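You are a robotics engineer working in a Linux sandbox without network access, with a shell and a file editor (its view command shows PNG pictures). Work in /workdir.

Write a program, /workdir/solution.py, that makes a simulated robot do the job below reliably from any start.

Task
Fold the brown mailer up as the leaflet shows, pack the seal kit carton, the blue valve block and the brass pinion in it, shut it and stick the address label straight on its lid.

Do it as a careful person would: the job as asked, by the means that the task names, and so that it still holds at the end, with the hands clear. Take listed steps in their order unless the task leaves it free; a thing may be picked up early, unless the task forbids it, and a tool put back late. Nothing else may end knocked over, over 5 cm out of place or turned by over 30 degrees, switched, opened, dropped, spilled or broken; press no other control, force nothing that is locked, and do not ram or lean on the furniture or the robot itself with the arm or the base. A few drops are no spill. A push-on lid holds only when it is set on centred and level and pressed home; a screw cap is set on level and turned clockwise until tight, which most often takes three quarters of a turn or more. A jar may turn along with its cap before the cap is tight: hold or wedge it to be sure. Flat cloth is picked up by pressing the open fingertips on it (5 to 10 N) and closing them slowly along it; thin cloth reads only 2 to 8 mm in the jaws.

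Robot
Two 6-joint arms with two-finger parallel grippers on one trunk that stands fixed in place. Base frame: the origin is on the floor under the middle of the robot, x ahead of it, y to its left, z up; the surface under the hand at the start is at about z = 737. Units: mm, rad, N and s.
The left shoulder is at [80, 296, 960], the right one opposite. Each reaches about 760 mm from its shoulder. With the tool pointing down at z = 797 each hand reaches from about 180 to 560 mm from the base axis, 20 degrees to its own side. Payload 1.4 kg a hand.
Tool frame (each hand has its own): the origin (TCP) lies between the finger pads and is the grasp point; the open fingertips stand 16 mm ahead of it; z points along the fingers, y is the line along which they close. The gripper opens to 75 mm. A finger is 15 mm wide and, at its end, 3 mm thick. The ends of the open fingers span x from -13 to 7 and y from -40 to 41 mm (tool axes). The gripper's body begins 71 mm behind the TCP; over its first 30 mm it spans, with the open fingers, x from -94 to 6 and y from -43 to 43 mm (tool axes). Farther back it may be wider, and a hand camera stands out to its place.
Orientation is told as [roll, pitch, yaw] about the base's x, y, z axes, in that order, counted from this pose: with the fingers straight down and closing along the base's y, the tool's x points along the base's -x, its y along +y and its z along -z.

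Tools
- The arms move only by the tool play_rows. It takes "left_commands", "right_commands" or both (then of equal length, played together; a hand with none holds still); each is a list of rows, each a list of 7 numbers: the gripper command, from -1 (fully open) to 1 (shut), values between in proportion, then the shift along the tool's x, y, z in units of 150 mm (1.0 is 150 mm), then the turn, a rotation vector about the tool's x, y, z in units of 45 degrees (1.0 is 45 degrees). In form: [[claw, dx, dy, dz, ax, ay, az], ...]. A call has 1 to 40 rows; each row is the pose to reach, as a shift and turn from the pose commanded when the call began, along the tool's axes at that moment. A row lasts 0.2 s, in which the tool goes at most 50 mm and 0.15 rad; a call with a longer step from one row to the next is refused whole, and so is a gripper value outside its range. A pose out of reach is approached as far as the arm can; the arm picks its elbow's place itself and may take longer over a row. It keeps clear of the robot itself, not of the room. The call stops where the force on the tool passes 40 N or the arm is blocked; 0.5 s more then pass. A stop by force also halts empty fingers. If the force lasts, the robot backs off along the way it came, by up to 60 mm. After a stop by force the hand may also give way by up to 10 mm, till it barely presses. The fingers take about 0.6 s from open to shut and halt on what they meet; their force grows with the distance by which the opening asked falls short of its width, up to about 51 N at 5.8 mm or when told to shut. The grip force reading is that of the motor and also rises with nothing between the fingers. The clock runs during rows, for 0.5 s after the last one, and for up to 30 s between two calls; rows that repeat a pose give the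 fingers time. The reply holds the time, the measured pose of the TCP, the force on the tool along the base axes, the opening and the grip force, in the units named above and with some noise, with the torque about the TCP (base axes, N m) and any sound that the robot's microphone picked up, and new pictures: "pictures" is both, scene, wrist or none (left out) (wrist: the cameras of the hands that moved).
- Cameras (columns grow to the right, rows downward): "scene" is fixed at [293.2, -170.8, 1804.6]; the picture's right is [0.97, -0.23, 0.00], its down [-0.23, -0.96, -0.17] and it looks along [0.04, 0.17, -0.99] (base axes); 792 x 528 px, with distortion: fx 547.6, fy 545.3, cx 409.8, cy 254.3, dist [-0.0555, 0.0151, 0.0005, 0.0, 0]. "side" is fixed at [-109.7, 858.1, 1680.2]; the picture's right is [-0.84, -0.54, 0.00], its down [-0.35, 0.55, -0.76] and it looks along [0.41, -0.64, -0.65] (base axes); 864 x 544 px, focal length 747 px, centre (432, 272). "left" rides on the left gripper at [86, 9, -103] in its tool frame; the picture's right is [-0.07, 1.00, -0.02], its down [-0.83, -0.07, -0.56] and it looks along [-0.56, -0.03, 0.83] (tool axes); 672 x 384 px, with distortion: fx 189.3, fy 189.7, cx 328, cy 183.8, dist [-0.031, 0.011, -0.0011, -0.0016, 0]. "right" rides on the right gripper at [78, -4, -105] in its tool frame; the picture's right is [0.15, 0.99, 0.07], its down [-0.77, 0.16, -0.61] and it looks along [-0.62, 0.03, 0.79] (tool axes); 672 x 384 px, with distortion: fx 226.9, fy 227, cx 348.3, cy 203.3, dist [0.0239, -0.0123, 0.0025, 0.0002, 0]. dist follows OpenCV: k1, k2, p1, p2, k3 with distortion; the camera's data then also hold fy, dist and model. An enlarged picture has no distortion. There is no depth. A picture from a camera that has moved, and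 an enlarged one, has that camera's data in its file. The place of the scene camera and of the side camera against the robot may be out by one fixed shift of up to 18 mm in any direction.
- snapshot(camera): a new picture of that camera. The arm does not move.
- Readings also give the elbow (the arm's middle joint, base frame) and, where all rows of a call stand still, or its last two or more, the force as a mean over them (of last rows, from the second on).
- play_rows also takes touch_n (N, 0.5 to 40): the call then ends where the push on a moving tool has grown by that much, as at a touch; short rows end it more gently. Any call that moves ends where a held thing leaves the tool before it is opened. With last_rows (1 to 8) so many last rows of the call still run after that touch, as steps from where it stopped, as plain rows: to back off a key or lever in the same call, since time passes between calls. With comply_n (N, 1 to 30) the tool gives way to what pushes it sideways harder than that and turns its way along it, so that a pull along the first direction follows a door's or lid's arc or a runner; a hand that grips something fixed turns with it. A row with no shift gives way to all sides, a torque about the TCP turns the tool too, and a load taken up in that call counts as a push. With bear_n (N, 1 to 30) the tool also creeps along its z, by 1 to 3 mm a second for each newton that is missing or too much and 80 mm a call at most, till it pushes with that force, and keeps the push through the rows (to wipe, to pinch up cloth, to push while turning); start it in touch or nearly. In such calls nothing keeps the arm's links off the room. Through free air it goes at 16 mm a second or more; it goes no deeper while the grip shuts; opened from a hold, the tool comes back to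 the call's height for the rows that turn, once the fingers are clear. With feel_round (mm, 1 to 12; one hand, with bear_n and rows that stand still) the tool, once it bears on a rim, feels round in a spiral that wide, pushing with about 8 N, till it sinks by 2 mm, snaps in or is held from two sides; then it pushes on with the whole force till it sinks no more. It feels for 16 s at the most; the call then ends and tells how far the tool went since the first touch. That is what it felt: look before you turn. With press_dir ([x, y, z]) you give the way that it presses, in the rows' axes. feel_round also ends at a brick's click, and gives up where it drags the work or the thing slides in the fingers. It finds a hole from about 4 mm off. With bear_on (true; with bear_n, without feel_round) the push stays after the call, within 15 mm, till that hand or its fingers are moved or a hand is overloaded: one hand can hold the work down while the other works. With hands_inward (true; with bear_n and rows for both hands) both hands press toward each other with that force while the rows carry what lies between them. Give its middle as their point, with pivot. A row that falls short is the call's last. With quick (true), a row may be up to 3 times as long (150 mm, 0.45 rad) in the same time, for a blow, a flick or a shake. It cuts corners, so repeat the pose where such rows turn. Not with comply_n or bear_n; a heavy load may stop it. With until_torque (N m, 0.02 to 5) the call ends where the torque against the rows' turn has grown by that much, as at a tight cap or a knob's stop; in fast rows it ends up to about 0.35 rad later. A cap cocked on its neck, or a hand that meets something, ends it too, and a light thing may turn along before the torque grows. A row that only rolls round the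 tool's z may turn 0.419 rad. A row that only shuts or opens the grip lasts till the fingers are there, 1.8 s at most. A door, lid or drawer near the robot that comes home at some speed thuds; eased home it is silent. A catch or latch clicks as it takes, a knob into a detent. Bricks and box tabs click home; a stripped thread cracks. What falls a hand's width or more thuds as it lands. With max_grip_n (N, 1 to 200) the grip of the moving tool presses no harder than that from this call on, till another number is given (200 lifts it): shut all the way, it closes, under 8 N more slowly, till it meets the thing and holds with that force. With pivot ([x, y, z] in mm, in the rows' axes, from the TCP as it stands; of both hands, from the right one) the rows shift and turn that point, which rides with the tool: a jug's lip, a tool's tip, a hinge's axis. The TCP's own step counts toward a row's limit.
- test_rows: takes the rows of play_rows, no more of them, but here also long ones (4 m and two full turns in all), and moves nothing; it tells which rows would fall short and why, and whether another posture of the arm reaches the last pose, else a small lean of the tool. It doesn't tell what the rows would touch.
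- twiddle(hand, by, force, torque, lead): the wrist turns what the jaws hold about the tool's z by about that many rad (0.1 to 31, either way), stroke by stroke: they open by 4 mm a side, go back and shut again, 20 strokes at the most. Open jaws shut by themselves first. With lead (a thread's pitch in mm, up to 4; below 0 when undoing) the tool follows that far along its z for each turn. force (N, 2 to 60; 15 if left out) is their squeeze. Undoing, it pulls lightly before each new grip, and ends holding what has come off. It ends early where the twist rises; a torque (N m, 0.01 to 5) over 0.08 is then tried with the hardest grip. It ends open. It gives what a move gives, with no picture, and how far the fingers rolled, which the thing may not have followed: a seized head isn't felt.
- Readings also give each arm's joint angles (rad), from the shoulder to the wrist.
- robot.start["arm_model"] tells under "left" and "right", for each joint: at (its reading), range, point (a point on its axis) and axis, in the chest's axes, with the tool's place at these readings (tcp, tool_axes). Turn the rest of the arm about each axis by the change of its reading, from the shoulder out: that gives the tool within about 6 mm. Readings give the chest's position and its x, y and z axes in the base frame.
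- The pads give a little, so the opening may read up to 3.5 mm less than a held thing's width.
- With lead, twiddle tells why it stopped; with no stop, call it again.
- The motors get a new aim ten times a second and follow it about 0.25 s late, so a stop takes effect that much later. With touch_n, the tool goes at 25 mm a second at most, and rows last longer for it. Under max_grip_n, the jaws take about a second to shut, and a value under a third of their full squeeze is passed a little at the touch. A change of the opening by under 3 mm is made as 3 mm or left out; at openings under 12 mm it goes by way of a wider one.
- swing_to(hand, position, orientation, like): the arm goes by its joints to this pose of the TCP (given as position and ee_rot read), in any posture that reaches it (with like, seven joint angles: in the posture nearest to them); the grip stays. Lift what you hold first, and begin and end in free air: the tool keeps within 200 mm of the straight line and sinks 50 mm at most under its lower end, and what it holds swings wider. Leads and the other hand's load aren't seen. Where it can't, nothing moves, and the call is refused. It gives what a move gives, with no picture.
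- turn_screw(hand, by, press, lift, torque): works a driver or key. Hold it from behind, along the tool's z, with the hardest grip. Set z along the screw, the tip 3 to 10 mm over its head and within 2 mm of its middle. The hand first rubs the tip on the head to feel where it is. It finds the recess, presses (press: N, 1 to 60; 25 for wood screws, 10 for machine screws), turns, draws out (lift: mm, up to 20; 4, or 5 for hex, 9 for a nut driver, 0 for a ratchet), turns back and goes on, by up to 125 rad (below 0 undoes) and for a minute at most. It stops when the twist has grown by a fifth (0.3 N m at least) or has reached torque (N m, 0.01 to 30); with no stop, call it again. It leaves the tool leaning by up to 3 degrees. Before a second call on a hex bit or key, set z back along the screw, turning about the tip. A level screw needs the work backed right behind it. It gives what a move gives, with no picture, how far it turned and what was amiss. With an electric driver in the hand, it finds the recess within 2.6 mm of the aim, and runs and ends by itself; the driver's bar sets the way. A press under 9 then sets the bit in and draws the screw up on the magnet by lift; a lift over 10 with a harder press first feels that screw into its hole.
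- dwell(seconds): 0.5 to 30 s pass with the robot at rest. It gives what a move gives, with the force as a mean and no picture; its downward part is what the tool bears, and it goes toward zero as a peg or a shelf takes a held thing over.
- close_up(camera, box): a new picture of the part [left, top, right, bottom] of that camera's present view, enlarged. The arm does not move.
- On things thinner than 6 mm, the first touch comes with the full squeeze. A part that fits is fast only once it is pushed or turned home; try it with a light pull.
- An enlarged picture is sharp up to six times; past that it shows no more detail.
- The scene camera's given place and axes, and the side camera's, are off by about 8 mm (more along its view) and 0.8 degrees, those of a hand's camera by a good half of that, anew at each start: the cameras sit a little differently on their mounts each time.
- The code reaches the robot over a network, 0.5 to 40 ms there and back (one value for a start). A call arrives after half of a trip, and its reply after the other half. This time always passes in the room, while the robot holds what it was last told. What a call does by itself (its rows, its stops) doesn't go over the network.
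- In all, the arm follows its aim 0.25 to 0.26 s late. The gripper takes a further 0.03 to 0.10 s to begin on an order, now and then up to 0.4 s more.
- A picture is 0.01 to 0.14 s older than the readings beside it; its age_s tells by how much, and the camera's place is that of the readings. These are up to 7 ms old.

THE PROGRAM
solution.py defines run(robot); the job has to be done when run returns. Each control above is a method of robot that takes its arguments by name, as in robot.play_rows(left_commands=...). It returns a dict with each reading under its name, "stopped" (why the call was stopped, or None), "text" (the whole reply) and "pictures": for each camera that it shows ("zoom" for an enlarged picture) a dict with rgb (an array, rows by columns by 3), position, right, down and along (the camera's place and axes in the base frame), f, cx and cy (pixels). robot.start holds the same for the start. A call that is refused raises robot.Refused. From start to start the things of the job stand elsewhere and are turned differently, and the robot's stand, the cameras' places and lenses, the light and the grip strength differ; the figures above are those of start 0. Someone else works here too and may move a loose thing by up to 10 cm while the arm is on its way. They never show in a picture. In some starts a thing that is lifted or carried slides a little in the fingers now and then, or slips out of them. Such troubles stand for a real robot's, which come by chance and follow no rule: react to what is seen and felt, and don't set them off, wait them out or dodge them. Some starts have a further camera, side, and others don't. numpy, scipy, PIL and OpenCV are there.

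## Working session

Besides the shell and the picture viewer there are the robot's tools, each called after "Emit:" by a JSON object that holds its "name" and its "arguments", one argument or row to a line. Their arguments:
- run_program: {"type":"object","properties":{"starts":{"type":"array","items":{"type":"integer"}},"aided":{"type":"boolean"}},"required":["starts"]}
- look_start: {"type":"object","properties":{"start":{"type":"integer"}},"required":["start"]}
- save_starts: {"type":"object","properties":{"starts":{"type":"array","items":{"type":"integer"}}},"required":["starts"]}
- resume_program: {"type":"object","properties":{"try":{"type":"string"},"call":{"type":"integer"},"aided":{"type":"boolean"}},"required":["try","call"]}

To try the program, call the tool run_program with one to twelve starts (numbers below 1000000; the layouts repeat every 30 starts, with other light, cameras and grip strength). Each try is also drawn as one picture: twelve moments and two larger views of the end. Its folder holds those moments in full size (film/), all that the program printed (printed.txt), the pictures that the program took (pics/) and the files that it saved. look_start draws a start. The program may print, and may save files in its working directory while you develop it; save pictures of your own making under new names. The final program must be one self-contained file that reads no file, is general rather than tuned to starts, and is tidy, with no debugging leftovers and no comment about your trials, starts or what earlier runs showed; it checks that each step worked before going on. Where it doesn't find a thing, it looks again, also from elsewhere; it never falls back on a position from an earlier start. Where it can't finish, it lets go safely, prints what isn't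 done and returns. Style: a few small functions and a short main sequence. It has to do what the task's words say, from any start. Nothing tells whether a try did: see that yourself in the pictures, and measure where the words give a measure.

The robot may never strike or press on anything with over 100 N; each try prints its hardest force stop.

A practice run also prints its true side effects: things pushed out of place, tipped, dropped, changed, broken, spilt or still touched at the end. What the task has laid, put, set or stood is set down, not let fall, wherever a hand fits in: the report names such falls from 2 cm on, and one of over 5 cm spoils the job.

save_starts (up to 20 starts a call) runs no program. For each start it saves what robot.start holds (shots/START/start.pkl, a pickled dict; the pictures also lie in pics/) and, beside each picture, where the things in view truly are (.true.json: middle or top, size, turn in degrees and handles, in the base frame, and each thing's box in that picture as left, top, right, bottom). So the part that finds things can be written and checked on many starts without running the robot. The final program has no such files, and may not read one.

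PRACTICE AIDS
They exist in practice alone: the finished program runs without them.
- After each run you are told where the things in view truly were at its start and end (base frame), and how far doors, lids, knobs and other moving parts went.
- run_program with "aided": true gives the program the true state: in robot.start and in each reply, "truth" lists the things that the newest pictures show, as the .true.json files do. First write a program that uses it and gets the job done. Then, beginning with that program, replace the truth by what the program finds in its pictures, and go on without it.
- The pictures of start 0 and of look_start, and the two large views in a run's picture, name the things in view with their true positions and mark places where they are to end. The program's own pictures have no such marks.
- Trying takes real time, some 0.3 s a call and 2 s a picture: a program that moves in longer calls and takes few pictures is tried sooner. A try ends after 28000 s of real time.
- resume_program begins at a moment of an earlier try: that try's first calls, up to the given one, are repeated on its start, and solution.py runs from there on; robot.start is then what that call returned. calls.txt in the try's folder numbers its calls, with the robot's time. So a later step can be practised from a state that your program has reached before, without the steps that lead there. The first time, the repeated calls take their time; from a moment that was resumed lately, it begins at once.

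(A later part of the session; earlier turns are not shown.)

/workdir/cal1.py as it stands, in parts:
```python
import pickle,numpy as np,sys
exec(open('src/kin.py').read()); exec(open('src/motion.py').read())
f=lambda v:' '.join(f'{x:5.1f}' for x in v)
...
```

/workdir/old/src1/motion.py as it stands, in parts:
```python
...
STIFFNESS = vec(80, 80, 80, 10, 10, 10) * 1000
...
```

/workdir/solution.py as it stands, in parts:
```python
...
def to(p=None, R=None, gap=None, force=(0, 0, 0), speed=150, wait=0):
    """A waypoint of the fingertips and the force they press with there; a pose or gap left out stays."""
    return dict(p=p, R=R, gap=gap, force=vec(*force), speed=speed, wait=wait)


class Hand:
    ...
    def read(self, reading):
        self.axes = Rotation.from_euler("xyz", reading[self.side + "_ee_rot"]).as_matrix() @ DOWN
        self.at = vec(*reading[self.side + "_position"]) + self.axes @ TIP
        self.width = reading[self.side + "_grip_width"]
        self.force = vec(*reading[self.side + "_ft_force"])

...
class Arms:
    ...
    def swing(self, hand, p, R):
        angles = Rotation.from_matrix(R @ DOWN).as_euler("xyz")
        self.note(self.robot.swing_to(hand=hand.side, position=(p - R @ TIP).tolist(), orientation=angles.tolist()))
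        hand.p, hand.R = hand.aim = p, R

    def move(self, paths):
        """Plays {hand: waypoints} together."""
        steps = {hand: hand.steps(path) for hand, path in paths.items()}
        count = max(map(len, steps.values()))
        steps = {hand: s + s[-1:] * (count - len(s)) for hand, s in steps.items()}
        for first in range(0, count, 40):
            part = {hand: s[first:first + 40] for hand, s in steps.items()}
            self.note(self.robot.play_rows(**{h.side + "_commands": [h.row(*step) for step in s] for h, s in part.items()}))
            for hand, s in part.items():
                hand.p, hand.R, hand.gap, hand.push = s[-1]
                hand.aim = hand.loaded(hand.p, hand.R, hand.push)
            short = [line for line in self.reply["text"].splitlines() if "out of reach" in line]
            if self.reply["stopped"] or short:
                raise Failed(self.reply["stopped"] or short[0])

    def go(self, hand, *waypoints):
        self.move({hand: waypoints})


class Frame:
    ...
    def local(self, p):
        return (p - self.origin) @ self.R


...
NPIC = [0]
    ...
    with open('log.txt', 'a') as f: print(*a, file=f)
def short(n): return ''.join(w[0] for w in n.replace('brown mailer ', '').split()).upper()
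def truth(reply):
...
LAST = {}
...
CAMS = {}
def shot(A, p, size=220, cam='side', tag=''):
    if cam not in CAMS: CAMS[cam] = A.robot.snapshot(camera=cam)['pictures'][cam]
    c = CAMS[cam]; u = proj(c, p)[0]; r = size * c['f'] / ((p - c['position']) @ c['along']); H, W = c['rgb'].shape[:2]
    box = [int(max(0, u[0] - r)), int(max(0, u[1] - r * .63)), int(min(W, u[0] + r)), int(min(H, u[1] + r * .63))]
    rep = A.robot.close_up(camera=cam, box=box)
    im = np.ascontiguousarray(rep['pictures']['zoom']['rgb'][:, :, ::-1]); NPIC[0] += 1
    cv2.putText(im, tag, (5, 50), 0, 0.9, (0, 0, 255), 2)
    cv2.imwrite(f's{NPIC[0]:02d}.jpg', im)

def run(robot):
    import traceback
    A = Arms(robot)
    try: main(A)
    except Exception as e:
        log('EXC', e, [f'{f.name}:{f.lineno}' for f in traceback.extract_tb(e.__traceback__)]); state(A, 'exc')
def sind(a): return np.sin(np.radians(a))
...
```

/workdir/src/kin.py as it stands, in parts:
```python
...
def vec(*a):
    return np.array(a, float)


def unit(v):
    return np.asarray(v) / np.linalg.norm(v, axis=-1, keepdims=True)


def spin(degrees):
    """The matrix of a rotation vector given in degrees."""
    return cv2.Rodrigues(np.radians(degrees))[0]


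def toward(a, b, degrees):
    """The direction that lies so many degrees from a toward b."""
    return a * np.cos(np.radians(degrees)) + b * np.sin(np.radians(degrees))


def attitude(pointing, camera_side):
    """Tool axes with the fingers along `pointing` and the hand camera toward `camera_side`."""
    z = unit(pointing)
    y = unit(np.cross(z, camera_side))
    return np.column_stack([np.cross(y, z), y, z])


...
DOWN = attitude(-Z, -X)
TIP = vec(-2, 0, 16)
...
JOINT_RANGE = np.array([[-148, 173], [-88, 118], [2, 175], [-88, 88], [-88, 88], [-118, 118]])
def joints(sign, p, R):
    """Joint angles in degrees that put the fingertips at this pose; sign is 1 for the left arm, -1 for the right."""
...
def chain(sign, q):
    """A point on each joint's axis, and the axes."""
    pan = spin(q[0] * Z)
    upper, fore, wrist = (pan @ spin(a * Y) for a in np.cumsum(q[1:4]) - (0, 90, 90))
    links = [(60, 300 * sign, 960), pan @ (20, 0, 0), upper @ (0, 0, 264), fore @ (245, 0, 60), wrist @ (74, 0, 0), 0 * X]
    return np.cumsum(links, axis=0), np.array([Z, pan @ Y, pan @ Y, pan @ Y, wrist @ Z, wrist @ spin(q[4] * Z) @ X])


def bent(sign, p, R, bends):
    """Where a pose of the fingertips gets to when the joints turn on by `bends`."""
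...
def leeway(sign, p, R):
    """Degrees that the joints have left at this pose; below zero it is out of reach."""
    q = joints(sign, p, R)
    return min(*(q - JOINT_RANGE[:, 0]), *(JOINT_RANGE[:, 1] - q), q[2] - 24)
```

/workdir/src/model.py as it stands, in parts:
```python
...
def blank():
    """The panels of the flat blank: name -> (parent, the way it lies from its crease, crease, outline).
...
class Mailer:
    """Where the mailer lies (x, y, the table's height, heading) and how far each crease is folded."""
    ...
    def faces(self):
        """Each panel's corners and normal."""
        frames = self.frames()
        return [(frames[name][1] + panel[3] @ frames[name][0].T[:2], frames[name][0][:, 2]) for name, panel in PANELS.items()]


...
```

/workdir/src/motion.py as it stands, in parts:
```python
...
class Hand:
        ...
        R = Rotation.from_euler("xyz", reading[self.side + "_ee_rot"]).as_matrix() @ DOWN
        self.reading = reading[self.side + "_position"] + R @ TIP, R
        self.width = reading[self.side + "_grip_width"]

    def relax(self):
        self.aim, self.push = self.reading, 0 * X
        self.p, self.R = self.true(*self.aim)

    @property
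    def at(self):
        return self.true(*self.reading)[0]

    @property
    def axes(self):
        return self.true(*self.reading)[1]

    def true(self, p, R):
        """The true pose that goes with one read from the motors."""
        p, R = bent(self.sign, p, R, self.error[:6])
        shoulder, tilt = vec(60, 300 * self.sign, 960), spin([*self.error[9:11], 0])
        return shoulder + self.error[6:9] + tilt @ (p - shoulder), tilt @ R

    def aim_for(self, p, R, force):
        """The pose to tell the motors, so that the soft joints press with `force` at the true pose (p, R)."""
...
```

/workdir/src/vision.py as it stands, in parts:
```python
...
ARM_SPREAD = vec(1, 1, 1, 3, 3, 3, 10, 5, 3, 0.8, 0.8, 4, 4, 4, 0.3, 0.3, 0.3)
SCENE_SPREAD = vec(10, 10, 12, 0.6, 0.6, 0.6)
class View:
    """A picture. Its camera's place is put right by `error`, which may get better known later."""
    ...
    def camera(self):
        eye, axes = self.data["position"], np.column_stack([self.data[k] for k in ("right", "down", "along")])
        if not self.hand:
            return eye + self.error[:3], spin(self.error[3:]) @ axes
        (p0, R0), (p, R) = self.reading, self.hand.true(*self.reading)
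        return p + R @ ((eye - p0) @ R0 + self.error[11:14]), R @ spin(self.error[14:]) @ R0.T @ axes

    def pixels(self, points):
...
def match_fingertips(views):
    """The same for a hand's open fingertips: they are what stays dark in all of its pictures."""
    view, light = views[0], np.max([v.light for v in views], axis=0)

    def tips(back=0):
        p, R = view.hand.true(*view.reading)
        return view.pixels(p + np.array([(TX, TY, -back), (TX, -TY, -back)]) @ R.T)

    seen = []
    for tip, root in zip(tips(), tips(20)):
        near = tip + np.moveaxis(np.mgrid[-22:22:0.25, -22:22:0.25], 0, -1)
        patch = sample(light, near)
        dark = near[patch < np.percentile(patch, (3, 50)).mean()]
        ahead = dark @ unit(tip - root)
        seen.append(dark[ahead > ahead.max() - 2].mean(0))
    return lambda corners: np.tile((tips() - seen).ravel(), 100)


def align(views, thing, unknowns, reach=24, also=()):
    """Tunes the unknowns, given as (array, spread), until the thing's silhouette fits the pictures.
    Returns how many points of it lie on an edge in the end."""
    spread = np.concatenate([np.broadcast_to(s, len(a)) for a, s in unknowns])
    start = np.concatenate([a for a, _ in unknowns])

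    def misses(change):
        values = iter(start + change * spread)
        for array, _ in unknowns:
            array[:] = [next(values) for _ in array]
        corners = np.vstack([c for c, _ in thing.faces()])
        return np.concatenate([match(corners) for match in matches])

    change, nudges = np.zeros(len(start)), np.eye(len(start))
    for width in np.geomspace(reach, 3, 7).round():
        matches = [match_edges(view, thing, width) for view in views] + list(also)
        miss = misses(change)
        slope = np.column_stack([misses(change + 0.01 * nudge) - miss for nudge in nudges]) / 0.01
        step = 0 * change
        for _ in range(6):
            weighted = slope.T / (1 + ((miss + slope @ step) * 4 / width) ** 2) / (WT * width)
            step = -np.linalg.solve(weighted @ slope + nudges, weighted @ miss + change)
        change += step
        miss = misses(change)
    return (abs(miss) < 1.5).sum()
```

```bash
cd /workdir && sed -i 's/(TX, TY, -back), (TX, -TY, -back)/(6, 39, -back), (6, -39, -back)/; s/(WT \* width)/(10 * width)/' src/vision.py && cat > src/bench.py <<'EOF'


class Bench(Arms):
    """The arms together with the cameras and with what is known of the mailer."""

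    def __init__(self, robot):
        super().__init__(robot)
        self.box, self.scene_error = None, np.zeros(6)

    def view(self, hand):
        reply = self.robot.snapshot(camera=hand.side)
        return View(reply["pictures"][hand.side], hand.error, hand)

    def overview(self, middle=None, radius=None):
        """The scene camera's picture: all of it, or enlarged around a place."""
        if middle is None:
            return View(self.robot.snapshot(camera="scene")["pictures"]["scene"], self.scene_error)
        whole = View(self.robot.start["pictures"]["scene"], self.scene_error)
        ring = whole.pixels(middle + radius * np.array([toward(X, Y, a) for a in range(0, 360, 20)]))
        part = np.clip([ring.min(0), ring.max(0)], 0, whole.light.shape[::-1]).astype(int)
        return View(self.robot.close_up(camera="scene", box=part.ravel().tolist())["pictures"]["zoom"], self.scene_error)

    def placed(self, hand, p, R, gap=None, force=0 * X, *rest):
        """Takes a waypoint from the mailer's axes, with y counted toward the hand's own side, to the robot's."""
        mirror = vec(1, hand.sign, 1)
        axes = self.box.R * mirror
        return (None if p is None else self.box(p * mirror), None if R is None else axes @ R * mirror, gap, axes @ force, *rest)

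    def work(self, hand, *waypoints, **options):
        self.go(hand, *(self.placed(hand, *w) for w in waypoints), **options)

    def reach(self, hand, p, R):
        self.swing(hand, *self.placed(hand, p, R)[:2])

    def where(self, hand):
        return self.box.local(hand.at) * (1, hand.sign, 1)
EOF
cat > src/dev.py <<'EOF'


import time, json, pickle, base64
np.set_printoptions(precision=1, suppress=True, linewidth=200)
TRUTH = {}; LAST = {}; CAMS = {}; NPIC = [0]; CALLS = [0]; REPLY = [None]; SOUNDS = []
def log(*a):
    with open('log.txt', 'a') as f: print(*a, file=f)
def short(n): return ''.join(w[0] for w in n.replace('brown mailer ', '').split()).upper()
class Spy:
    def __init__(s, robot):
        s.robot, s.start, s.Refused = robot, robot.start, robot.Refused; s.see(robot.start)
    def see(s, r):
        TRUTH.update({t['name']: t for t in r.get('truth', [])})
        if 't' in r: REPLY[0] = r
        SOUNDS.extend(l for l in r.get('text', '').split('\n') if 'sound' in l.lower() or 'click' in l or 'thud' in l)
        return r
    def __getattr__(s, n):
        def call(**k):
            r = getattr(s.robot, n)(**k); CALLS[0] += 1
            return s.see(r)
        return call
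def true_box():
    m = TRUTH['brown mailer']
    return Mailer(m['centre'][0], m['centre'][1], m['centre'][2] - 1.5, m['yaw'] + 90)
def state(A, tag=''):
    m = TRUTH.get('brown mailer', {})
    loc = A.box.local if A.box else (lambda p: p)
    f = lambda v: ','.join(f'{x:.0f}' for x in v)
    items = {h.side[0]: f"({f(loc(h.at))} e {f(loc(h.p)-loc(h.at))} w{h.width:.0f})" for h in A.hands}
    for h in A.hands:
        if np.abs(h.at - LAST.get(h.side, 0)).max() < 1.5 and np.abs(h.p - LAST.get(h.side + 'p', 0)).max() < .1: del items[h.side[0]]
        else: LAST[h.side] = h.at; LAST[h.side + 'p'] = h.p
    if m:
        now = np.r_[m['centre'], m['yaw'] + 90, m['tilt']]
        if np.abs(now - LAST.get('m', 0)).max() > 1.5: items['box'] = f(now); LAST['m'] = now
    items.update({short(n): round(t['now']) for n, t in sorted(TRUTH.items()) if 'now' in t and abs(t['now'] - LAST.get(short(n), 0)) > 1.5})
    log(f"[{tag}] {REPLY[0].get('t'):.0f}", ' '.join(f'{k}={v}' for k, v in items.items()), *SOUNDS); SOUNDS.clear()
    LAST.update(items)
def proj(c, P):
    d = np.atleast_2d(P) - c['position']; z = d @ c['along']
    return np.c_[c['cx'] + c['f'] * (d @ c['right']) / z, c['cy'] + c['f'] * (d @ c['down']) / z]
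def shot(A, tag='', p=(0, 0, 60), size=260, cam='side'):
    p = A.box(p)
    if cam not in A.robot.start['pictures']: cam = 'scene'
    c = A.robot.start['pictures'][cam]; u = proj(c, p)[0]; r = size * c['f'] / ((p - c['position']) @ c['along']); H, W = c['rgb'].shape[:2]
    box = [int(max(0, u[0] - r)), int(max(0, u[1] - r * .63)), int(min(W, u[0] + r)), int(min(H, u[1] + r * .63))]
    rgb = A.robot.snapshot(camera=cam)['pictures'][cam]['rgb'] if cam in ('left', 'right') else A.robot.close_up(camera=cam, box=box)['pictures']['zoom']['rgb']
    save(rgb, tag)
def save(rgb, tag=''):
    im = np.ascontiguousarray(rgb[:, :, ::-1]); NPIC[0] += 1
    cv2.putText(im, tag, (5, 50), 0, 0.9, (0, 0, 255), 2)
    cv2.imwrite(f's{NPIC[0]:02d}.jpg', im)
def overlay(view, thing, tag=''):
    im = view.data['rgb'].copy()
    for c, _ in thing.faces():
        P = np.vstack([np.linspace(a, b, 12) for a, b in zip(c, np.roll(c, -1, 0))])
        cv2.polylines(im, [(view.pixels(P) * 16).astype(np.int32)], True, (255, 0, 0), 1, cv2.LINE_AA, 4)
    save(im, tag)
def checkpoint(A, name):
    cams = {k: dict(c, rgb=c['rgb'].shape) for k, c in A.robot.start['pictures'].items()}
    pickle.dump(dict(call=CALLS[0], hands=[h.__dict__ for h in A.hands], box=A.box and A.box.__dict__, se=A.scene_error, cams=cams, truth=TRUTH), open(f'ck_{name}.pkl', 'wb'))
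    log(f'== {name} call {CALLS[0]}')
def run(robot):
    import traceback
    robot = Spy(robot); A = Bench(robot); names = [n for n, _ in STAGES]; first = 0
    if RESUME:
        d = pickle.loads(base64.b64decode(RESUME[1])); first = names.index(RESUME[0]); CALLS[0] = d['call']
        for h, s in zip(A.hands, d['hands']): h.__dict__.update(s)
        if d['box']: A.box = Mailer(); A.box.__dict__.update(d['box'])
        A.scene_error = d['se']; TRUTH.update(d['truth'])
        robot.start = dict(robot.start, pictures={k: dict(c, rgb=np.zeros(c['rgb'], np.uint8)) for k, c in d['cams'].items()})
    try:
        for name, step in STAGES[first:]:
            checkpoint(A, name)
            if name == STOP: break
            step(A); state(A, name + ' done')
    except Exception as e:
        log('EXC', repr(e)[:300], [f'{f.name}:{f.lineno}' for f in traceback.extract_tb(e.__traceback__)][1:]); state(A, 'exc')
        log(*[l for l in REPLY[0]['text'].split('\n') if 'reach' in l]); shot(A, 'exc')
EOF
cat > mk <<'EOF'
#!/usr/bin/env python3
# mk exp.py [stop=STAGE] [from=RUN:STAGE]
import sys,os,base64,pickle
os.chdir('/workdir'); o=dict(a.split('=') for a in sys.argv[1:] if '=' in a); fs=[a for a in sys.argv[1:] if '=' not in a]
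s=''.join(open(f).read() for f in [f'src/{n}.py' for n in 'kin motion model vision bench find fold pack shut label dev'.split() if os.path.exists(f'src/{n}.py')]+fs)
res=None
if 'from' in o:
    run,st=o['from'].split(':'); b=open(f'runs/{run}/ck_{st}.pkl','rb').read(); res=(o.get('as',st),base64.b64encode(b).decode()); print('resume',run,'call',pickle.loads(b)['call'])
s+=f'\nRESUME={res!r}\nSTOP={o.get("stop")!r}\n'
open('solution.py','w').write(s); compile(s,'solution.py','exec'); os.system('date')
EOF
cat > src/find.py <<'EOF'


# ---------------------------------------------------------------- setting up

def calibrate(bench):
    """Learns where the hands and the cameras truly are, from pictures of the flat blank."""
    looks = [((0, 60, 120), (0, 0, -1), (-1, 1, 0)), ((40, 190, 50), (0, -0.1, -1), -X), ((0, 120, 60), (0, -1.2, -1), -X),
             ((60, 60, 50), (0.6, -0.3, -1), -X), ((20, 40, 50), (0.6, -0.4, -1), Y), ((-90, 70, 50), (0, 0, -1), Y),
             ((-60, 200, 100), (0, 0, -1), (-1, 1, 0))]
    views = {hand: [] for hand in bench.hands}
    for hand in bench.hands:
        bench.go(hand, to(gap=75))
        for p, pointing, camera_side in looks:
            bench.reach(hand, p, attitude(pointing, camera_side))
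            views[hand].append(bench.view(hand))
        park(bench, hand)
    unknowns = [(bench.box.pose, (30, 30, 10, 5)), (bench.scene_error, SCENE_SPREAD)] + [(hand.error, ARM_SPREAD) for hand in views]
    everything = sum(views.values(), [bench.overview(bench.box(90, 0, 0), 330)])
    n = align(everything, bench.box, unknowns, 40, [match_fingertips(v) for v in views.values()])
    log('cal', n, bench.box.pose)  #DEV


def park(bench, hand):
    bench.swing(hand, vec(250, 420 * hand.sign, 940), DOWN)
EOF
cat > src/fold.py <<'EOF'


# ---------------------------------------------------------------- folding

def finger(R, gap, side):
    """From the middle between the fingertips to the one on this side."""
    return R[:, 1] * np.sign(R[:, 1] @ side) * gap / 2


def hold_down(bench, hand, p, R):
    bench.reach(hand, p + 130 * Z, R)
    bench.work(hand, to(p + 20 * Z, gap=0), to(p - 2 * Z, speed=60), to(p, force=-20 * Z))
    state(bench, 'hold')  #DEV


def let_go(bench, hand):
    p = bench.where(hand)
    bench.work(hand, to(p), to(p + 130 * Z))


def lift_edge(bench, hand, crease, out, length, R, gap, angle):
    """Presses one finger's pad against the cut edge of a flat flap and carries it up round its crease."""
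    pivot = crease - finger(R, gap, out)
    beside = pivot + (length + 8) * out
    bench.work(hand, to(beside + 25 * Z, R, gap), to(beside - 2 * Z, speed=60), to(beside, force=-5 * Z))
    state(bench, 'down')  #DEV
    bench.work(hand, to(pivot + length * out, force=-7 * out - 4 * Z, speed=40))
    log('   edge', ((bench.where(hand) - pivot) @ out - length).round(1), (bench.where(hand) - pivot)[2].round(1))  #DEV
    bench.work(hand, *(to(pivot + length * toward(out, Z, a), force=-7 * toward(out, Z, a - 10), speed=50)
                       for a in np.arange(angle, 0, -9)[::-1]))
    state(bench, 'lift')  #DEV


def raise_front(bench):
    hand, crease, R = bench.left, vec(-66.5, 55, 0), attitude((0.2, 0, -1), Y)
    hold_down(bench, bench.right, vec(30, 70, 3), attitude((0, -0.5, -1), (-1, 0.3, 0)))
    bench.reach(hand, crease + 110 * Z, R)
    lift_edge(bench, hand, crease, -X, 72, R, 50, 55)
    pivot = crease - finger(R, 50, -X)
    bench.work(hand, to(pivot + 58 * toward(-X, Z, 65)),
               *(to(pivot + 52 * toward(-X, Z, a) + 3 * Z, force=3 * toward(Z, X, a), speed=70) for a in (85, 105, 125, 140, 152)), to(wait=2))
    state(bench, 'over')  #DEV
    bench.work(hand, *(to(pivot + 54 * toward(-X, Z, a)) for a in (130, 105, 80, 60)), to(pivot + (-25, 0, 130)))
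    let_go(bench, bench.right)


def raise_back(bench):
    hand, R = bench.right, attitude((0, -0.2, -1), -X)
    bench.reach(hand, vec(90, 190, 100), R)
    hold_down(bench, bench.left, vec(20, 20, 3), attitude((0.5, -0.4, -1), (-1, 1, 0)))
    lift_edge(bench, hand, vec(103, 105, 0), Y, 61.6, R, 50, 55)
    upright = attitude((-0.1, 0, -1), -X)
    bench.work(hand, to((106, 97, 50)), to((110, 88, 45), upright, 36), to((110, 105, 44), gap=0, speed=40), to(wait=0.6), max_grip_n=12)
    state(bench, 'pinch'); shot(bench, 'pinch')  #DEV
    for a in range(15, 91, 15):
        bench.work(hand, to((66.5, 105, 0) + 61.5 * toward(X, Z, 45 + a), attitude((-0.1 + a / 150, 0, -1), -X), force=4 * toward(Z, -X, 45 + a), speed=60))
        state(bench, a)  #DEV
    bench.work(hand, to(force=-15 * Z))
    shot(bench, 'held')  #DEV
    let_go(bench, bench.left)


def lean_lid(bench):
    hand, R = bench.left, attitude((1, -0.2, -0.8), (-1, 1, 0))
    bench.work(hand, to((30, 60, 170), R))
    for a in (20, 40, 60, 75):
        bench.work(hand, to((66.5, 60, 74) + 100 * toward(Z, X, a)))
        state(bench, a)  #DEV
    shot(bench, 'lean')  #DEV
    bench.work(hand, to(wait=2), to((100, 60, 170)), to((20, 100, 170)))
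EOF
cat > exp/a.py <<'EOF'

def drag(A):
    G=Mailer(WORK[0],WORK[1],0,WORK[2]); A.box=B=true_box(); G.pose[2]=B.pose[2]
    for h in A.hands: A.swing(h,B(0,140*h.sign,120),attitude(-Z,vec(-1,h.sign,0)))
    A.move({h:[to(B(0,140*h.sign,20),gap=0),to(B(0,140*h.sign,0),speed=60),to(force=-4*Z)] for h in A.hands})
    goal={h:G(B.local(h.at)) for h in A.hands}
    for k in range(3):
        A.move({h:[to(h.p+(goal[h]-h.at)*[1,1,0],force=-4*Z,speed=60)] for h in A.hands})
    A.move({h:[to(h.at),to(h.at+100*Z)] for h in A.hands}); park(A,A.right); A.box=true_box()
WORK=(360,0,-8)
STAGES=[('drag',drag),('cal',calibrate),('front',raise_front),('back',raise_back),('lean',lean_lid),('end',lambda A:0)]
EOF
cat > geo.py <<'EOF'
exec(open('/workdir/src/kin.py').read())
from scipy.spatial import cKDTree
def boxpts(lo,hi,s=6):
    g=[np.linspace(a,b,max(2,int((b-a)/s)+2)) for a,b in zip(lo,hi)]
    P=np.stack(np.meshgrid(*g,indexing='ij'),-1).reshape(-1,3)
    return P[(np.isclose(P,lo)|np.isclose(P,hi)).any(1)]
def cyl(a,b,r,s=8):
    w=unit(b-a); u=unit(np.cross(w,[.3,.5,.8])); v=np.cross(w,u); n=int(2*np.pi*r/s)
    ring=np.array([np.cos(t)*u+np.sin(t)*v for t in np.arange(n)*2*np.pi/n])
    return np.vstack([a+(b-a)*t+r*ring for t in np.linspace(0,1,int(np.linalg.norm(b-a)/s)+2)]+[e+r*k*ring[::2] for e in (a,b) for k in (.3,.65)])
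def fingers(gap,d0=0):
    P=[]
    for d in np.r_[0:30:3,30:83:4]:
        if d<d0: continue
        x0=np.interp(d,[0,50,60,68,82],[-7,-54,-70,-96,-96]); t=np.interp(d,[0,28,72,82],[2,7,26,26])
        for x in np.linspace(x0,6,int((6-x0)/5)+2):
            for y in ((0,t/2,t) if x in(x0,6) else (0,t)): P+=[[x,s*(gap/2+y),16-d] for s in(1,-1)]
    return np.array(P)
BODY=np.vstack([boxpts([-96,-44,-91],[6,44,-66]),boxpts([-96,-16,-112],[-74,16,-90]),cyl(vec(-44,0,-90),vec(-44,0,-196),30),
   cyl(vec(-14,0,-127),vec(80,0,-122),6,6),vec(94,0,-120)+boxpts([-12]*3,[12]*3)@spin(38*Y).T])
_f={}
def hand(p,R,gap,d0=0):
    g=round(gap),d0
    if g not in _f: _f[g]=np.vstack([fingers(*g),BODY])-TIP
    return p+_f[g]@R.T
def arm(s,p,R,gap=0,d0=0):
    q=joints(s,p,R)
    P,A=chain(s,q); j5=P[4]; j4=P[3]; f=unit(P[3]-P[2]); up=np.cross(f,A[1])
    return np.vstack([hand(p,R,gap,d0),cyl(j5+A[4]*25,j5+A[4]*94,34),cyl(j5+A[4]*58,j4+A[4]*40,26),cyl(j4-A[1]*36,j4+A[1]*36,32),cyl(j4,P[2]+up*55+f*40,33,12),cyl(P[2]-A[1]*48,P[2]+A[1]*48,38,12),cyl(P[1],P[2],36,14)])
def armdist(a,b): return cKDTree(a).query(b,distance_upper_bound=60)[0].min()
def boxdist(a,lo,hi): return np.linalg.norm(np.maximum(0,np.maximum(np.array(lo)-a,a-np.array(hi))),axis=1).min()
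def bodydist(a): return boxdist(a,[-100,-390,760],[143,390,853])
def facedist(a,corners,normal):
    e=np.roll(corners,-1,0)-corners; inw=unit(np.cross(normal,e)); inw*=np.sign(((corners.mean(0)-corners)*inw).sum(1))[:,None]
    out=np.maximum(0,-(a@inw.T-(corners*inw).sum(1)).min(1))
    return np.hypot(out,(a-corners[0])@normal).min()
EOF
cat > dry.py <<'EOF'
"""Kinematic dry run of solution.py against a saved start (no physics): dry.py START [x y heading]"""
import sys,pickle,json,glob,os,runpy,traceback,numpy as np
exec(open('/workdir/geo.py').read())
SG={'left':1,'right':-1}
class Mock:
    class Refused(Exception): pass
    def __init__(s,n,box=None):
        s.start=pickle.load(open(f'/workdir/shots/{n}/start.pkl','rb'))
        s.start['truth']=json.load(open(f'/workdir/shots/{n}/pics/000_scene.true.json'))['things']
        if box: s.start['truth'][0]['centre'][:2]=box[:2]; s.start['truth'][0]['yaw']=box[2]-90
        s.pose={h:(np.array(s.start[h+'_position']),Rotation.from_euler('xyz',s.start[h+'_ee_rot']).as_matrix()@DOWN) for h in SG}
        s.t=0; s.n=0; s.said={}; s.gap={h:75 for h in SG}; s.z=s.start['truth'][0]['centre'][2]
    def say(s,h,kind,v):
        key=(h,kind,' '.join(f'{f.name}:{f.lineno}' for f in traceback.extract_stack() if 'solution' in f.filename and f.name not in('go','move','work','call','run','swing','reach','<lambda>')))
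        s.said[key]=min(v,s.said.get(key,99))
    def check(s,h):
        tip=lambda h:(SG[h],s.pose[h][0]+s.pose[h][1]@TIP,s.pose[h][1])
        l=leeway(*tip(h))
        if l<2:
            q=joints(*tip(h)); s.say(h,'far' if q[2]<26 else f'J{np.minimum(q-JOINT_RANGE[:,0],JOINT_RANGE[:,1]-q).argmin()+1}',l)
        a=arm(*tip(h),s.gap[h]); o='left' if h=='right' else 'right'
        if bodydist(a)<10: s.say(h,'BODY',bodydist(a))
        if np.linalg.norm(s.pose[h][0]-s.pose[o][0])<380:
            d=armdist(a,arm(*tip(o),s.gap[o]))
            if d<14: s.say(h,'ARMS',d)
    def reply(s):
        r=dict(s.start); r['t']=round(s.t,1); s.n+=1
        for h in SG:
            r[h+'_position']=s.pose[h][0].tolist(); r[h+'_ee_rot']=Rotation.from_matrix(s.pose[h][1]@DOWN).as_euler('xyz').tolist(); r[h+'_grip_width']=s.gap[h]
        r['pictures']=dict(r['pictures'],zoom=r['pictures']['side']); return r
    def swing_to(s,hand,position,orientation,**k):
        s.pose[hand]=(np.array(position),Rotation.from_euler('xyz',orientation).as_matrix()@DOWN); s.check(hand); s.t+=1.2; return s.reply()
    def play_rows(s,**k):
        p0=dict(s.pose); hs=[h for h in SG if h+'_commands' in k]
        for i in range(len(k[hs[0]+'_commands'])):
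            for h in hs:
                r=np.array(k[h+'_commands'][i]); p,R=p0[h]; new=(p+R@r[1:4]*150,R@spin(r[4:]*45))
                if np.linalg.norm(new[0]-s.pose[h][0])>50: s.say(h,'step',0)
                if Rotation.from_matrix(new[1].T@s.pose[h][1]).magnitude()>.15: s.say(h,'turnstep',0)
                s.pose[h]=new; s.gap[h]=(1-r[0])*37.5
            for h in hs: s.check(h)
            s.t+=.2
        s.t+=.5; return s.reply()
    def __getattr__(s,n): return lambda **k: s.reply()
os.makedirs('/tmp/dry',exist_ok=True); os.chdir('/tmp/dry'); os.system('rm -f /tmp/dry/*')
G={}; exec(compile(open('/workdir/solution.py').read(),'solution.py','exec'),G)
box=[float(x) for x in sys.argv[2:5]] or list(G.get('WORK',[]))
m=Mock(int(sys.argv[1]),box)
G.update(RESUME=None,align=lambda *a,**k:9999,match_fingertips=lambda v:0,DRY=True,WORK=box)
if os.path.exists('/workdir/drypatch.py'): exec(open('/workdir/drypatch.py').read(),G)
G['run'](m)
for k,v in m.said.items(): print('!!',*k,round(v))
print('dry: t',round(m.t),'calls',m.n); os.system('grep EXC log.txt')
EOF
./mk exp/a.py; python3 dry.py 0
```

```text
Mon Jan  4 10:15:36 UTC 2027
dry: t 83 calls 74
```

Emit:
{"name": "run_program", "arguments": {
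  "starts": [0,3],
  "aided": true
}}

```text
start 0: the program ran to its end; ended at 89 s after 74 calls; force stops 0; side effects: none; picture: runs/018_start0/film.png
truly, at the start (base frame, mm): brown mailer middle [382.0, 15.0, 739.0], turned -96.0 degrees; seal kit carton middle [328.0, 345.0, 746.0], turned 45.0 degrees; brown mailer inside top [386.0, 15.0, 740.0], turned -96.0 degrees; blue valve block middle [481.0, 296.0, 745.0], turned -13.0 degrees; brass pinion middle [250.0, 260.0, 745.0], turned 61.0 degrees; address label middle [371.0, -345.0, 812.0], turned -84.0 degrees; label feeder middle [406.0, -342.0, 775.0], turned -84.0 degrees; brown mailer left front ear middle [297.0, 161.0, 739.0], turned to -0.0 degrees (shut 90.0, open 0.0); brown mailer left inner wall middle [408.0, 238.0, 739.0], turned to 0.0 degrees (shut 90.0, open 0.0); brown mailer left wall top middle [403.0, 199.0, 739.0], turned to 0.0 degrees (shut 90.0, open 0.0); brown mailer left outer wall middle [399.0, 160.0, 739.0], turned to 0.0 degrees (shut 90.0, open 0.0); brown mailer right inner wall middle [357.0, -207.0, 739.0], turned to 0.0 degrees (shut 90.0, open 0.0); brown mailer right wall top middle [362.0, -168.0, 739.0], turned to 0.0 degrees (shut 90.0, open 0.0); brown mailer front wall middle [280.0, 27.0, 739.0], turned to 0.0 degrees (shut 90.0, open 0.0); brown mailer left back ear middle [499.0, 138.0, 739.0], turned to 0.0 degrees (shut 90.0, open 0.0); brown mailer right outer wall middle [366.0, -129.0, 739.0], turned to -0.0 degrees (shut 90.0, open 0.0)
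truly, at the end (base frame, mm): brown mailer middle [373.0, 1.0, 739.0], turned -101.0 degrees; seal kit carton middle [328.0, 345.0, 746.0], turned 45.0 degrees; brown mailer inside top [377.0, 0.0, 740.0], turned -101.0 degrees; blue valve block middle [481.0, 296.0, 745.0], turned -13.0 degrees; brass pinion middle [250.0, 260.0, 745.0], turned 61.0 degrees; address label middle [371.0, -345.0, 812.0], turned -84.0 degrees; brown mailer right outer wall middle [346.0, -141.0, 739.0], turned to 0.0 degrees (shut 90.0, open 0.0); brown mailer right wall top middle [339.0, -181.0, 739.0], turned to 0.0 degrees (shut 90.0, open 0.0); brown mailer right front ear middle [248.0, -113.0, 739.0], turned to 0.0 degrees (shut 90.0, open 0.0); brown mailer right inner wall middle [331.0, -219.0, 739.0], turned to -0.0 degrees (shut 90.0, open 0.0); brown mailer right back ear middle [449.0, -146.0, 755.0], turned to 34.1 degrees (shut 90.0, open 0.0); brown mailer front wall middle [272.0, 20.0, 739.0], turned to 0.3 degrees (shut 90.0, open 0.0); brown mailer left outer wall middle [401.0, 143.0, 739.0], turned to 0.0 degrees (shut 90.0, open 0.0); brown mailer back wall middle [475.0, -18.0, 739.0], turned to -0.0 degrees (shut 90.0, open 0.0); brown mailer left wall top middle [408.0, 183.0, 739.0], turned to 0.0 degrees (shut 90.0, open 0.0); brown mailer left front ear middle [299.0, 153.0, 739.0], turned to 0.0 degrees (shut 90.0, open 0.0)
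truly, parts that move: brown mailer left front ear turns from 90 (shut) to 0 (open) degrees: -0 at the start, -0 to -0 on the way, 0 at the end; brown mailer left inner wall turns from 90 (shut) to 0 (open) degrees: 0 at the start, 0 to 0 on the way, -0 at the end; brown mailer left wall top turns from 90 (shut) to 0 (open) degrees: 0 at the start, 0 to 0 on the way, 0 at the end; brown mailer left outer wall turns from 90 (shut) to 0 (open) degrees: 0 at the start, 0 to 0 on the way, 0 at the end; brown mailer right inner wall turns from 90 (shut) to 0 (open) degrees: 0 at the start, 0 to 0 on the way, -0 at the end; brown mailer right wall top turns from 90 (shut) to 0 (open) degrees: 0 at the start, 0 to 0.1 on the way, 0 at the end; brown mailer front wall turns from 90 (shut) to 0 (open) degrees: 0 at the start, 0 to 0.3 on the way, 0.3 at the end; brown mailer left back ear turns from 90 (shut) to 0 (open) degrees: 0 at the start, 0 to 0 on the way, 0 at the end

start 3: the program ran to its end; ended at 90 s after 74 calls; force stops 0; side effects: none; picture: runs/018_start3/film.png
truly, at the start (base frame, mm): brown mailer middle [394.0, -4.0, 733.0], turned -103.0 degrees; seal kit carton middle [384.0, 300.0, 739.0], turned 130.0 degrees; brown mailer inside top [398.0, -4.0, 734.0], turned -103.0 degrees; blue valve block middle [489.0, 300.0, 739.0], turned -113.0 degrees; brass pinion middle [561.0, 246.0, 740.0], turned -145.0 degrees; address label middle [455.0, -440.0, 806.0], turned -91.0 degrees; brown mailer right front ear middle [265.0, -112.0, 733.0], turned to -0.0 degrees (shut 90.0, open 0.0); brown mailer front wall middle [294.0, 19.0, 733.0], turned to 0.0 degrees (shut 90.0, open 0.0); brown mailer right outer wall middle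 [362.0, -145.0, 733.0], turned to -0.0 degrees (shut 90.0, open 0.0); brown mailer right wall top middle [353.0, -184.0, 733.0], turned to 0.0 degrees (shut 90.0, open 0.0); brown mailer right inner wall middle [344.0, -222.0, 733.0], turned to 0.0 degrees (shut 90.0, open 0.0); brown mailer right back ear middle [463.0, -158.0, 733.0], turned to 0.0 degrees (shut 90.0, open 0.0); brown mailer left front ear middle [325.0, 151.0, 733.0], turned to -0.0 degrees (shut 90.0, open 0.0); brown mailer back wall middle [495.0, -27.0, 733.0], turned to -0.0 degrees (shut 90.0, open 0.0); brown mailer left outer wall middle [427.0, 138.0, 733.0], turned to 0.0 degrees (shut 90.0, open 0.0); brown mailer left wall top middle [436.0, 177.0, 733.0], turned to 0.0 degrees (shut 90.0, open 0.0)
truly, at the end (base frame, mm): brown mailer middle [380.0, 1.0, 733.0], turned -103.0 degrees; seal kit carton middle [381.0, 306.0, 739.0], turned 122.0 degrees; brown mailer inside top [384.0, 0.0, 734.0], turned -103.0 degrees; blue valve block middle [489.0, 300.0, 739.0], turned -113.0 degrees; brass pinion middle [561.0, 246.0, 740.0], turned -145.0 degrees; address label middle [455.0, -440.0, 806.0], turned -91.0 degrees; brown mailer right outer wall middle [347.0, -140.0, 733.0], turned to -0.0 degrees (shut 90.0, open 0.0); brown mailer right wall top middle [338.0, -179.0, 733.0], turned to 0.1 degrees (shut 90.0, open 0.0); brown mailer right front ear middle [250.0, -107.0, 733.0], turned to 0.0 degrees (shut 90.0, open 0.0); brown mailer right inner wall middle [329.0, -217.0, 733.0], turned to -0.0 degrees (shut 90.0, open 0.0); brown mailer right back ear middle [449.0, -149.0, 749.0], turned to 33.6 degrees (shut 90.0, open 0.0); brown mailer front wall middle [280.0, 25.0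, 733.0], turned to 0.0 degrees (shut 90.0, open 0.0); brown mailer left outer wall middle [414.0, 142.0, 733.0], turned to 0.0 degrees (shut 90.0, open 0.0); brown mailer back wall middle [481.0, -22.0, 733.0], turned to -0.0 degrees (shut 90.0, open 0.0); brown mailer left wall top middle [423.0, 181.0, 733.0], turned to 0.1 degrees (shut 90.0, open 0.0); brown mailer left front ear middle [313.0, 156.0, 733.0], turned to 0.0 degrees (shut 90.0, open 0.0)
truly, parts that move: brown mailer right front ear turns from 90 (shut) to 0 (open) degrees: -0 at the start, -0 to -0 on the way, 0 at the end; brown mailer front wall turns from 90 (shut) to 0 (open) degrees: 0 at the start, 0 to 0.3 on the way, 0 at the end; brown mailer right outer wall turns from 90 (shut) to 0 (open) degrees: -0 at the start, -0 to -0 on the way, -0 at the end; brown mailer right wall top turns from 90 (shut) to 0 (open) degrees: 0 at the start, 0 to 0.1 on the way, 0.1 at the end; brown mailer right inner wall turns from 90 (shut) to 0 (open) degrees: 0 at the start, 0 to 0 on the way, -0 at the end; brown mailer right back ear turns from 90 (shut) to 0 (open) degrees: 0 at the start, 0 to 66.1 on the way, 33.6 at the end; brown mailer left front ear turns from 90 (shut) to 0 (open) degrees: -0 at the start, -0 to -0 on the way, 0 at the end; brown mailer back wall turns from 90 (shut) to 0 (open) degrees: -0 at the start, -0 to -0 on the way, -0 at the end
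```

```bash
cd /workdir && ./last 2
```

```text
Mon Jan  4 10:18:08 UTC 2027
== runs/018_start0
== drag call 0
[drag done] 10 l=(-3,136,101 e -1,-1,2 w0) r=(-54,-434,202 e -2,1,0 w0) box=366,1,739,-8,0
== cal call 8
cal 4045 [374.2   1.4 738.4  -8.1]
[cal done] 32 l=(-173,404,201 e -9,-7,0 w75) r=(-58,-432,199 e -5,-2,3 w75)
== front call 41
[hold] 38 r=(30,-75,-1 e -0,5,4 w0)
[down] 42 l=(-125,54,3 e 3,1,2 w50)
   edge -6.4 -0.9
[lift] 47 l=(-63,48,63 e -21,7,1 w50) r=(32,-75,-1 e -2,5,4 w0) box=373,1,739,-11,0
[over] 52 l=(4,57,33 e 0,-2,-1 w50)
[front done] 56 l=(-68,56,130 e 1,-1,5 w50) r=(29,-76,124 e 3,0,5 w0)
== back call 50
[hold] 60 l=(14,28,1 e 6,-8,2 w0) r=(90,-190,101 e -0,-0,-1 w0)
[down] 62 r=(104,-155,2 e -1,5,3 w50)
   edge 0.1 -1.5
[lift] 66 r=(105,-122,49 e -2,6,7 w50) RBE=48
[pinch] 70 r=(108,-120,56 e 2,15,-12 w0) RBE=36
[15] 72 r=(73,-109,57 e 24,4,-4 w0) RBE=34
[30] 72 r=(54,-110,57 e 28,5,2 w0)
[45] 74 r=(37,-111,54 e 29,6,8 w0)
[60] 74 r=(20,-114,47 e 31,9,12 w0)
[75] 75 r=(7,-117,40 e 29,12,13 w0)
[90] 76 r=(-3,-118,29 e 26,13,14 w0)
[back done] 79 l=(11,27,130 e 3,1,2 w0) r=(-18,-135,12 e 41,30,32 w0)
== lean call 67
[20] 82 l=(97,60,168 e 4,-0,-0 w0)
[40] 83 l=(127,61,149 e 4,-1,2 w0)
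[60] 84 l=(151,62,123 e 2,-2,1 w0)
[75] 85 l=(162,63,98 e 1,-3,2 w0)
[lean done] 89 l=(22,101,168 e -2,-1,2 w0)
== end call 74
[end done] 89 
== runs/018_start3
== drag call 0
[drag done] 11 l=(-19,137,99 e 2,-2,4 w0) r=(-46,-438,208 e -3,2,0 w0) box=374,1,733,-10,0
== cal call 8
cal 4061 [376.2   3.  733.6 -10.5]
[cal done] 33 l=(-194,388,208 e -6,-0,-1 w75) r=(-45,-439,205 e -3,0,1 w75)
== front call 41
[hold] 40 r=(29,-74,-0 e 1,4,3 w0)
[down] 44 l=(-129,57,1 e 7,-2,4 w50)
   edge -5.3 -1.4
[lift] 48 l=(-61,47,65 e -22,8,-1 w50) r=(31,-74,-0 e -1,4,3 w0) box=380,1,733,-13,0
[over] 53 l=(3,55,32 e 1,-0,0 w50)
[front done] 58 l=(-69,57,132 e 2,-2,3 w50) r=(29,-73,125 e 1,-0,4 w0)
== back call 50
[hold] 62 l=(12,22,-1 e 8,-2,4 w0) r=(89,-189,101 e 1,-1,-1 w0)
[down] 64 r=(103,-153,3 e -0,3,2 w50)
   edge -0.9 -0.7
[lift] 68 r=(104,-125,46 e -1,9,10 w51) RBE=43
[pinch] 71 r=(106,-124,56 e 4,19,-12 w15) RBE=66
[15] 72 r=(75,-110,57 e 22,5,-4 w0) RBE=34
[30] 73 r=(55,-109,58 e 28,4,2 w0)
[45] 74 r=(37,-112,55 e 30,7,7 w0)
[60] 76 r=(20,-115,49 e 30,10,10 w0)
[75] 76 r=(7,-117,41 e 29,12,12 w0)
[90] 77 r=(-4,-118,29 e 27,13,15 w0)
[back done] 81 l=(11,24,125 e 1,-1,4 w0) r=(-18,-136,10 e 41,31,33 w0)
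== lean call 67
[20] 83 l=(99,59,169 e 1,1,-1 w0)
[40] 84 l=(128,61,150 e 3,-1,0 w0)
[60] 85 l=(150,60,124 e 3,0,-0 w0)
[75] 86 l=(160,61,99 e 3,-1,0 w0)
[lean done] 90 l=(22,100,169 e -2,0,1 w0)
== end call 74
[end done] 90 
```

View /workdir/pics/m.png

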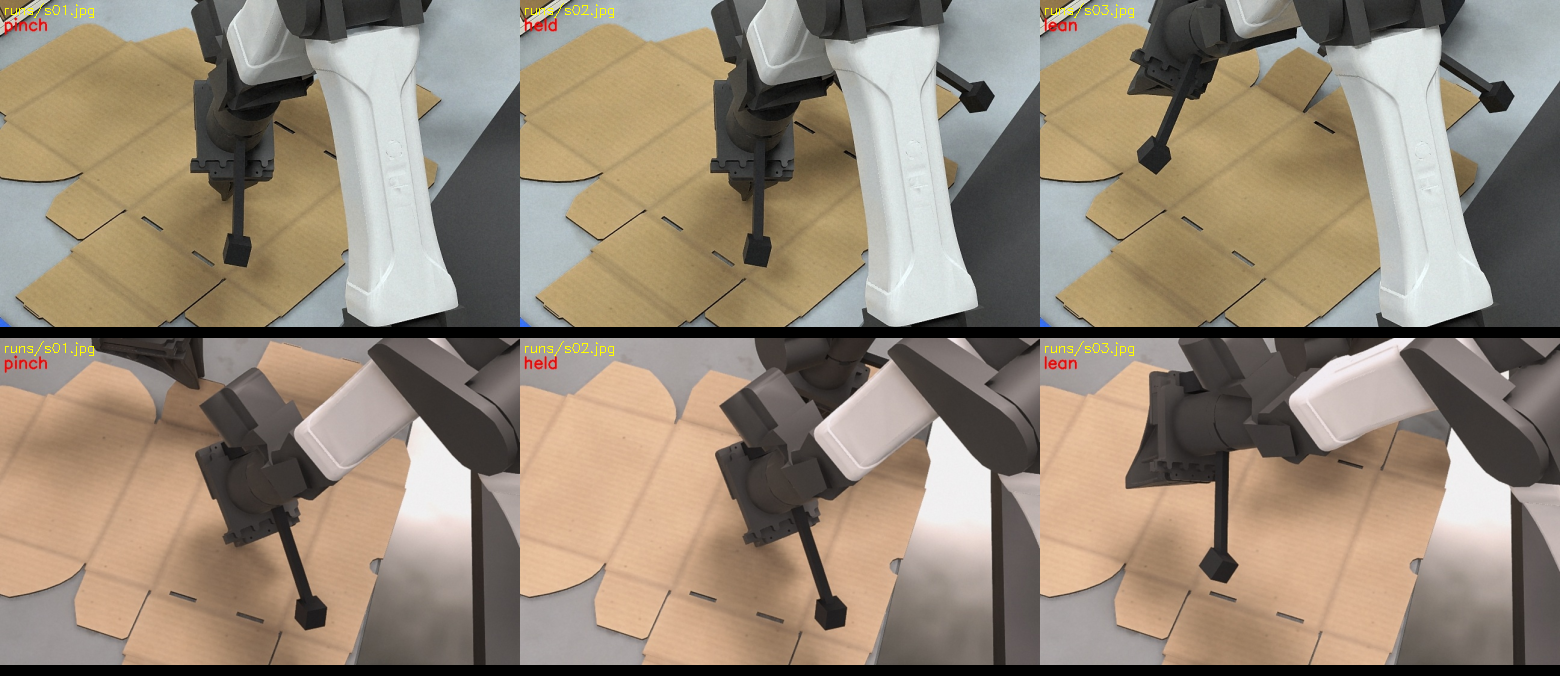

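```bash
cd /workdir && python3 - <<'EOF'
s=open('src/motion.py').read()
s=s.replace('''    def true(self, p, R):''','''    @property
    def force(self):
        """What the fingertips press with, reckoned from how far the joints are bent."""
        q = joints(self.sign, *self.reading)
        points, axes = chain(self.sign, q)
        return np.linalg.pinv(np.cross(axes, self.reading[0] - points) / STIFFNESS[:, None]) @ (joints(self.sign, *self.aim) - q)

    def true(self, p, R):''')
open('src/motion.py','w').write(s)
s=open('src/dev.py').read()
s=s.replace('''w{h.width:.0f})"''','''w{h.width:.0f} F{','.join(f'{x:.1f}' for x in (h.force@A.box.R if A.box else h.force))})"''')
open('src/dev.py','w').write(s)
EOF
cat > exp/t.py <<'EOF'

def test(A):
    hand, crease = A.left, vec(-66.5, 35, 0)
    hold_down(A, A.right, vec(30, 40, 3), attitude((0, -0.8, -1), (-1, 0.5, 0)))
    A.work(A.right,to(force=-28*Z)); state(A,'28')
    R=attitude((0.2, 0, -1), Y)
    A.reach(hand, crease + 110 * Z, R)
    for tilt,F in ((.2,7),(0.05,10),(.4,10)):
        R=attitude((tilt, 0, -1), Y); e=crease-finger(R,50,-X)-72*X
        A.work(hand,to(e-8*X+25*Z,R,50),to(e-8*X-2*Z,speed=60),to(e-8*X,force=-5*Z)); state(A,'down')
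        A.work(hand,to(e,force=F*X-5*Z,speed=40)); state(A,'edge')
        v=A.view(hand); u=v.pixels(A.box(crease-72*X)).astype(int).tolist(); bx=[u[0]-50,u[1]-30,u[0]+50,u[1]+30]
        save(A.robot.close_up(camera='left',box=bx)['pictures']['zoom']['rgb'],'edge')
        for fz in (-2,0,1,2,3,4,5,6,8):
            A.work(hand,to(e,force=F*X+fz*Z,speed=40)); state(A,f'fz{fz}')
            if fz==1: save(A.robot.close_up(camera='left',box=bx)['pictures']['zoom']['rgb'],'fz1')
            if (A.where(hand)-e)[0]>25: break
STAGES=[('front',test)]
EOF
./mk exp/t.py from=018_start0:front
```

```text
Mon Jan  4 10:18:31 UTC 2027
resume 018_start0 call 41
```

Emit:
{"name": "resume_program", "arguments": {
  "try": "018_start0",
  "call": 41,
  "aided": true
}}

```text
start 0: the program ran to its end; ended at 61 s after 33 calls; force stops 0; side effects: sp box is still touched; picture: runs/019_start0/film.png
truly, at the start (base frame, mm): brown mailer middle [382.0, 15.0, 739.0], turned -96.0 degrees; seal kit carton middle [328.0, 345.0, 746.0], turned 45.0 degrees; brown mailer inside top [386.0, 15.0, 740.0], turned -96.0 degrees; blue valve block middle [481.0, 296.0, 745.0], turned -13.0 degrees; brass pinion middle [250.0, 260.0, 745.0], turned 61.0 degrees; address label middle [371.0, -345.0, 812.0], turned -84.0 degrees; label feeder middle [406.0, -342.0, 775.0], turned -84.0 degrees; brown mailer left front ear middle [297.0, 161.0, 739.0], turned to -0.0 degrees (shut 90.0, open 0.0); brown mailer left inner wall middle [408.0, 238.0, 739.0], turned to 0.0 degrees (shut 90.0, open 0.0); brown mailer left wall top middle [403.0, 199.0, 739.0], turned to 0.0 degrees (shut 90.0, open 0.0); brown mailer left outer wall middle [399.0, 160.0, 739.0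], turned to 0.0 degrees (shut 90.0, open 0.0); brown mailer right inner wall middle [357.0, -207.0, 739.0], turned to 0.0 degrees (shut 90.0, open 0.0); brown mailer right wall top middle [362.0, -168.0, 739.0], turned to 0.0 degrees (shut 90.0, open 0.0); brown mailer front wall middle [280.0, 27.0, 739.0], turned to 0.0 degrees (shut 90.0, open 0.0); brown mailer left back ear middle [499.0, 138.0, 739.0], turned to 0.0 degrees (shut 90.0, open 0.0); brown mailer right outer wall middle [366.0, -129.0, 739.0], turned to -0.0 degrees (shut 90.0, open 0.0)
truly, at the end (base frame, mm): brown mailer middle [375.0, -2.0, 739.0], turned -101.0 degrees; seal kit carton middle [328.0, 345.0, 746.0], turned 45.0 degrees; brown mailer inside top [379.0, -2.0, 740.0], turned -101.0 degrees; blue valve block middle [481.0, 296.0, 745.0], turned -13.0 degrees; brass pinion middle [250.0, 260.0, 745.0], turned 61.0 degrees; address label middle [371.0, -345.0, 812.0], turned -84.0 degrees; brown mailer front wall middle [274.0, 17.0, 739.0], turned to 0.5 degrees (shut 90.0, open 0.0); brown mailer back wall middle [477.0, -21.0, 739.0], turned to 0.0 degrees (shut 90.0, open 0.0); brown mailer right outer wall middle [348.0, -144.0, 739.0], turned to 0.0 degrees (shut 90.0, open 0.0); brown mailer left front ear middle [300.0, 150.0, 739.0], turned to 0.0 degrees (shut 90.0, open 0.0); brown mailer right back ear middle [450.0, -153.0, 739.0], turned to 0.1 degrees (shut 90.0, open 0.0); brown mailer right wall top middle [341.0, -183.0, 739.0], turned to 0.0 degrees (shut 90.0, open 0.0); brown mailer right front ear middle [250.0, -115.0, 739.0], turned to 0.0 degrees (shut 90.0, open 0.0); brown mailer right inner wall middle [334.0, -222.0, 739.0], turned to -0.0 degrees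 (shut 90.0, open 0.0); brown mailer left outer wall middle [402.0, 141.0, 739.0], turned to 0.1 degrees (shut 90.0, open 0.0); brown mailer lid middle [576.0, -39.0, 739.0], turned to -0.0 degrees (shut 90.0, open 0.0)
truly, parts that move: brown mailer left front ear turns from 90 (shut) to 0 (open) degrees: -0 at the start, -0 to -0 on the way, 0 at the end; brown mailer left inner wall turns from 90 (shut) to 0 (open) degrees: 0 at the start, 0 to 0 on the way, -0 at the end; brown mailer left wall top turns from 90 (shut) to 0 (open) degrees: 0 at the start, 0 to 0.1 on the way, 0.1 at the end; brown mailer left outer wall turns from 90 (shut) to 0 (open) degrees: 0 at the start, 0 to 0.1 on the way, 0.1 at the end; brown mailer right inner wall turns from 90 (shut) to 0 (open) degrees: 0 at the start, 0 to 0 on the way, -0 at the end; brown mailer right wall top turns from 90 (shut) to 0 (open) degrees: 0 at the start, 0 to 0.1 on the way, 0 at the end; brown mailer front wall turns from 90 (shut) to 0 (open) degrees: 0 at the start, 0 to 5.1 on the way, 0.5 at the end; brown mailer left back ear turns from 90 (shut) to 0 (open) degrees: 0 at the start, 0 to 0 on the way, 0 at the end
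```

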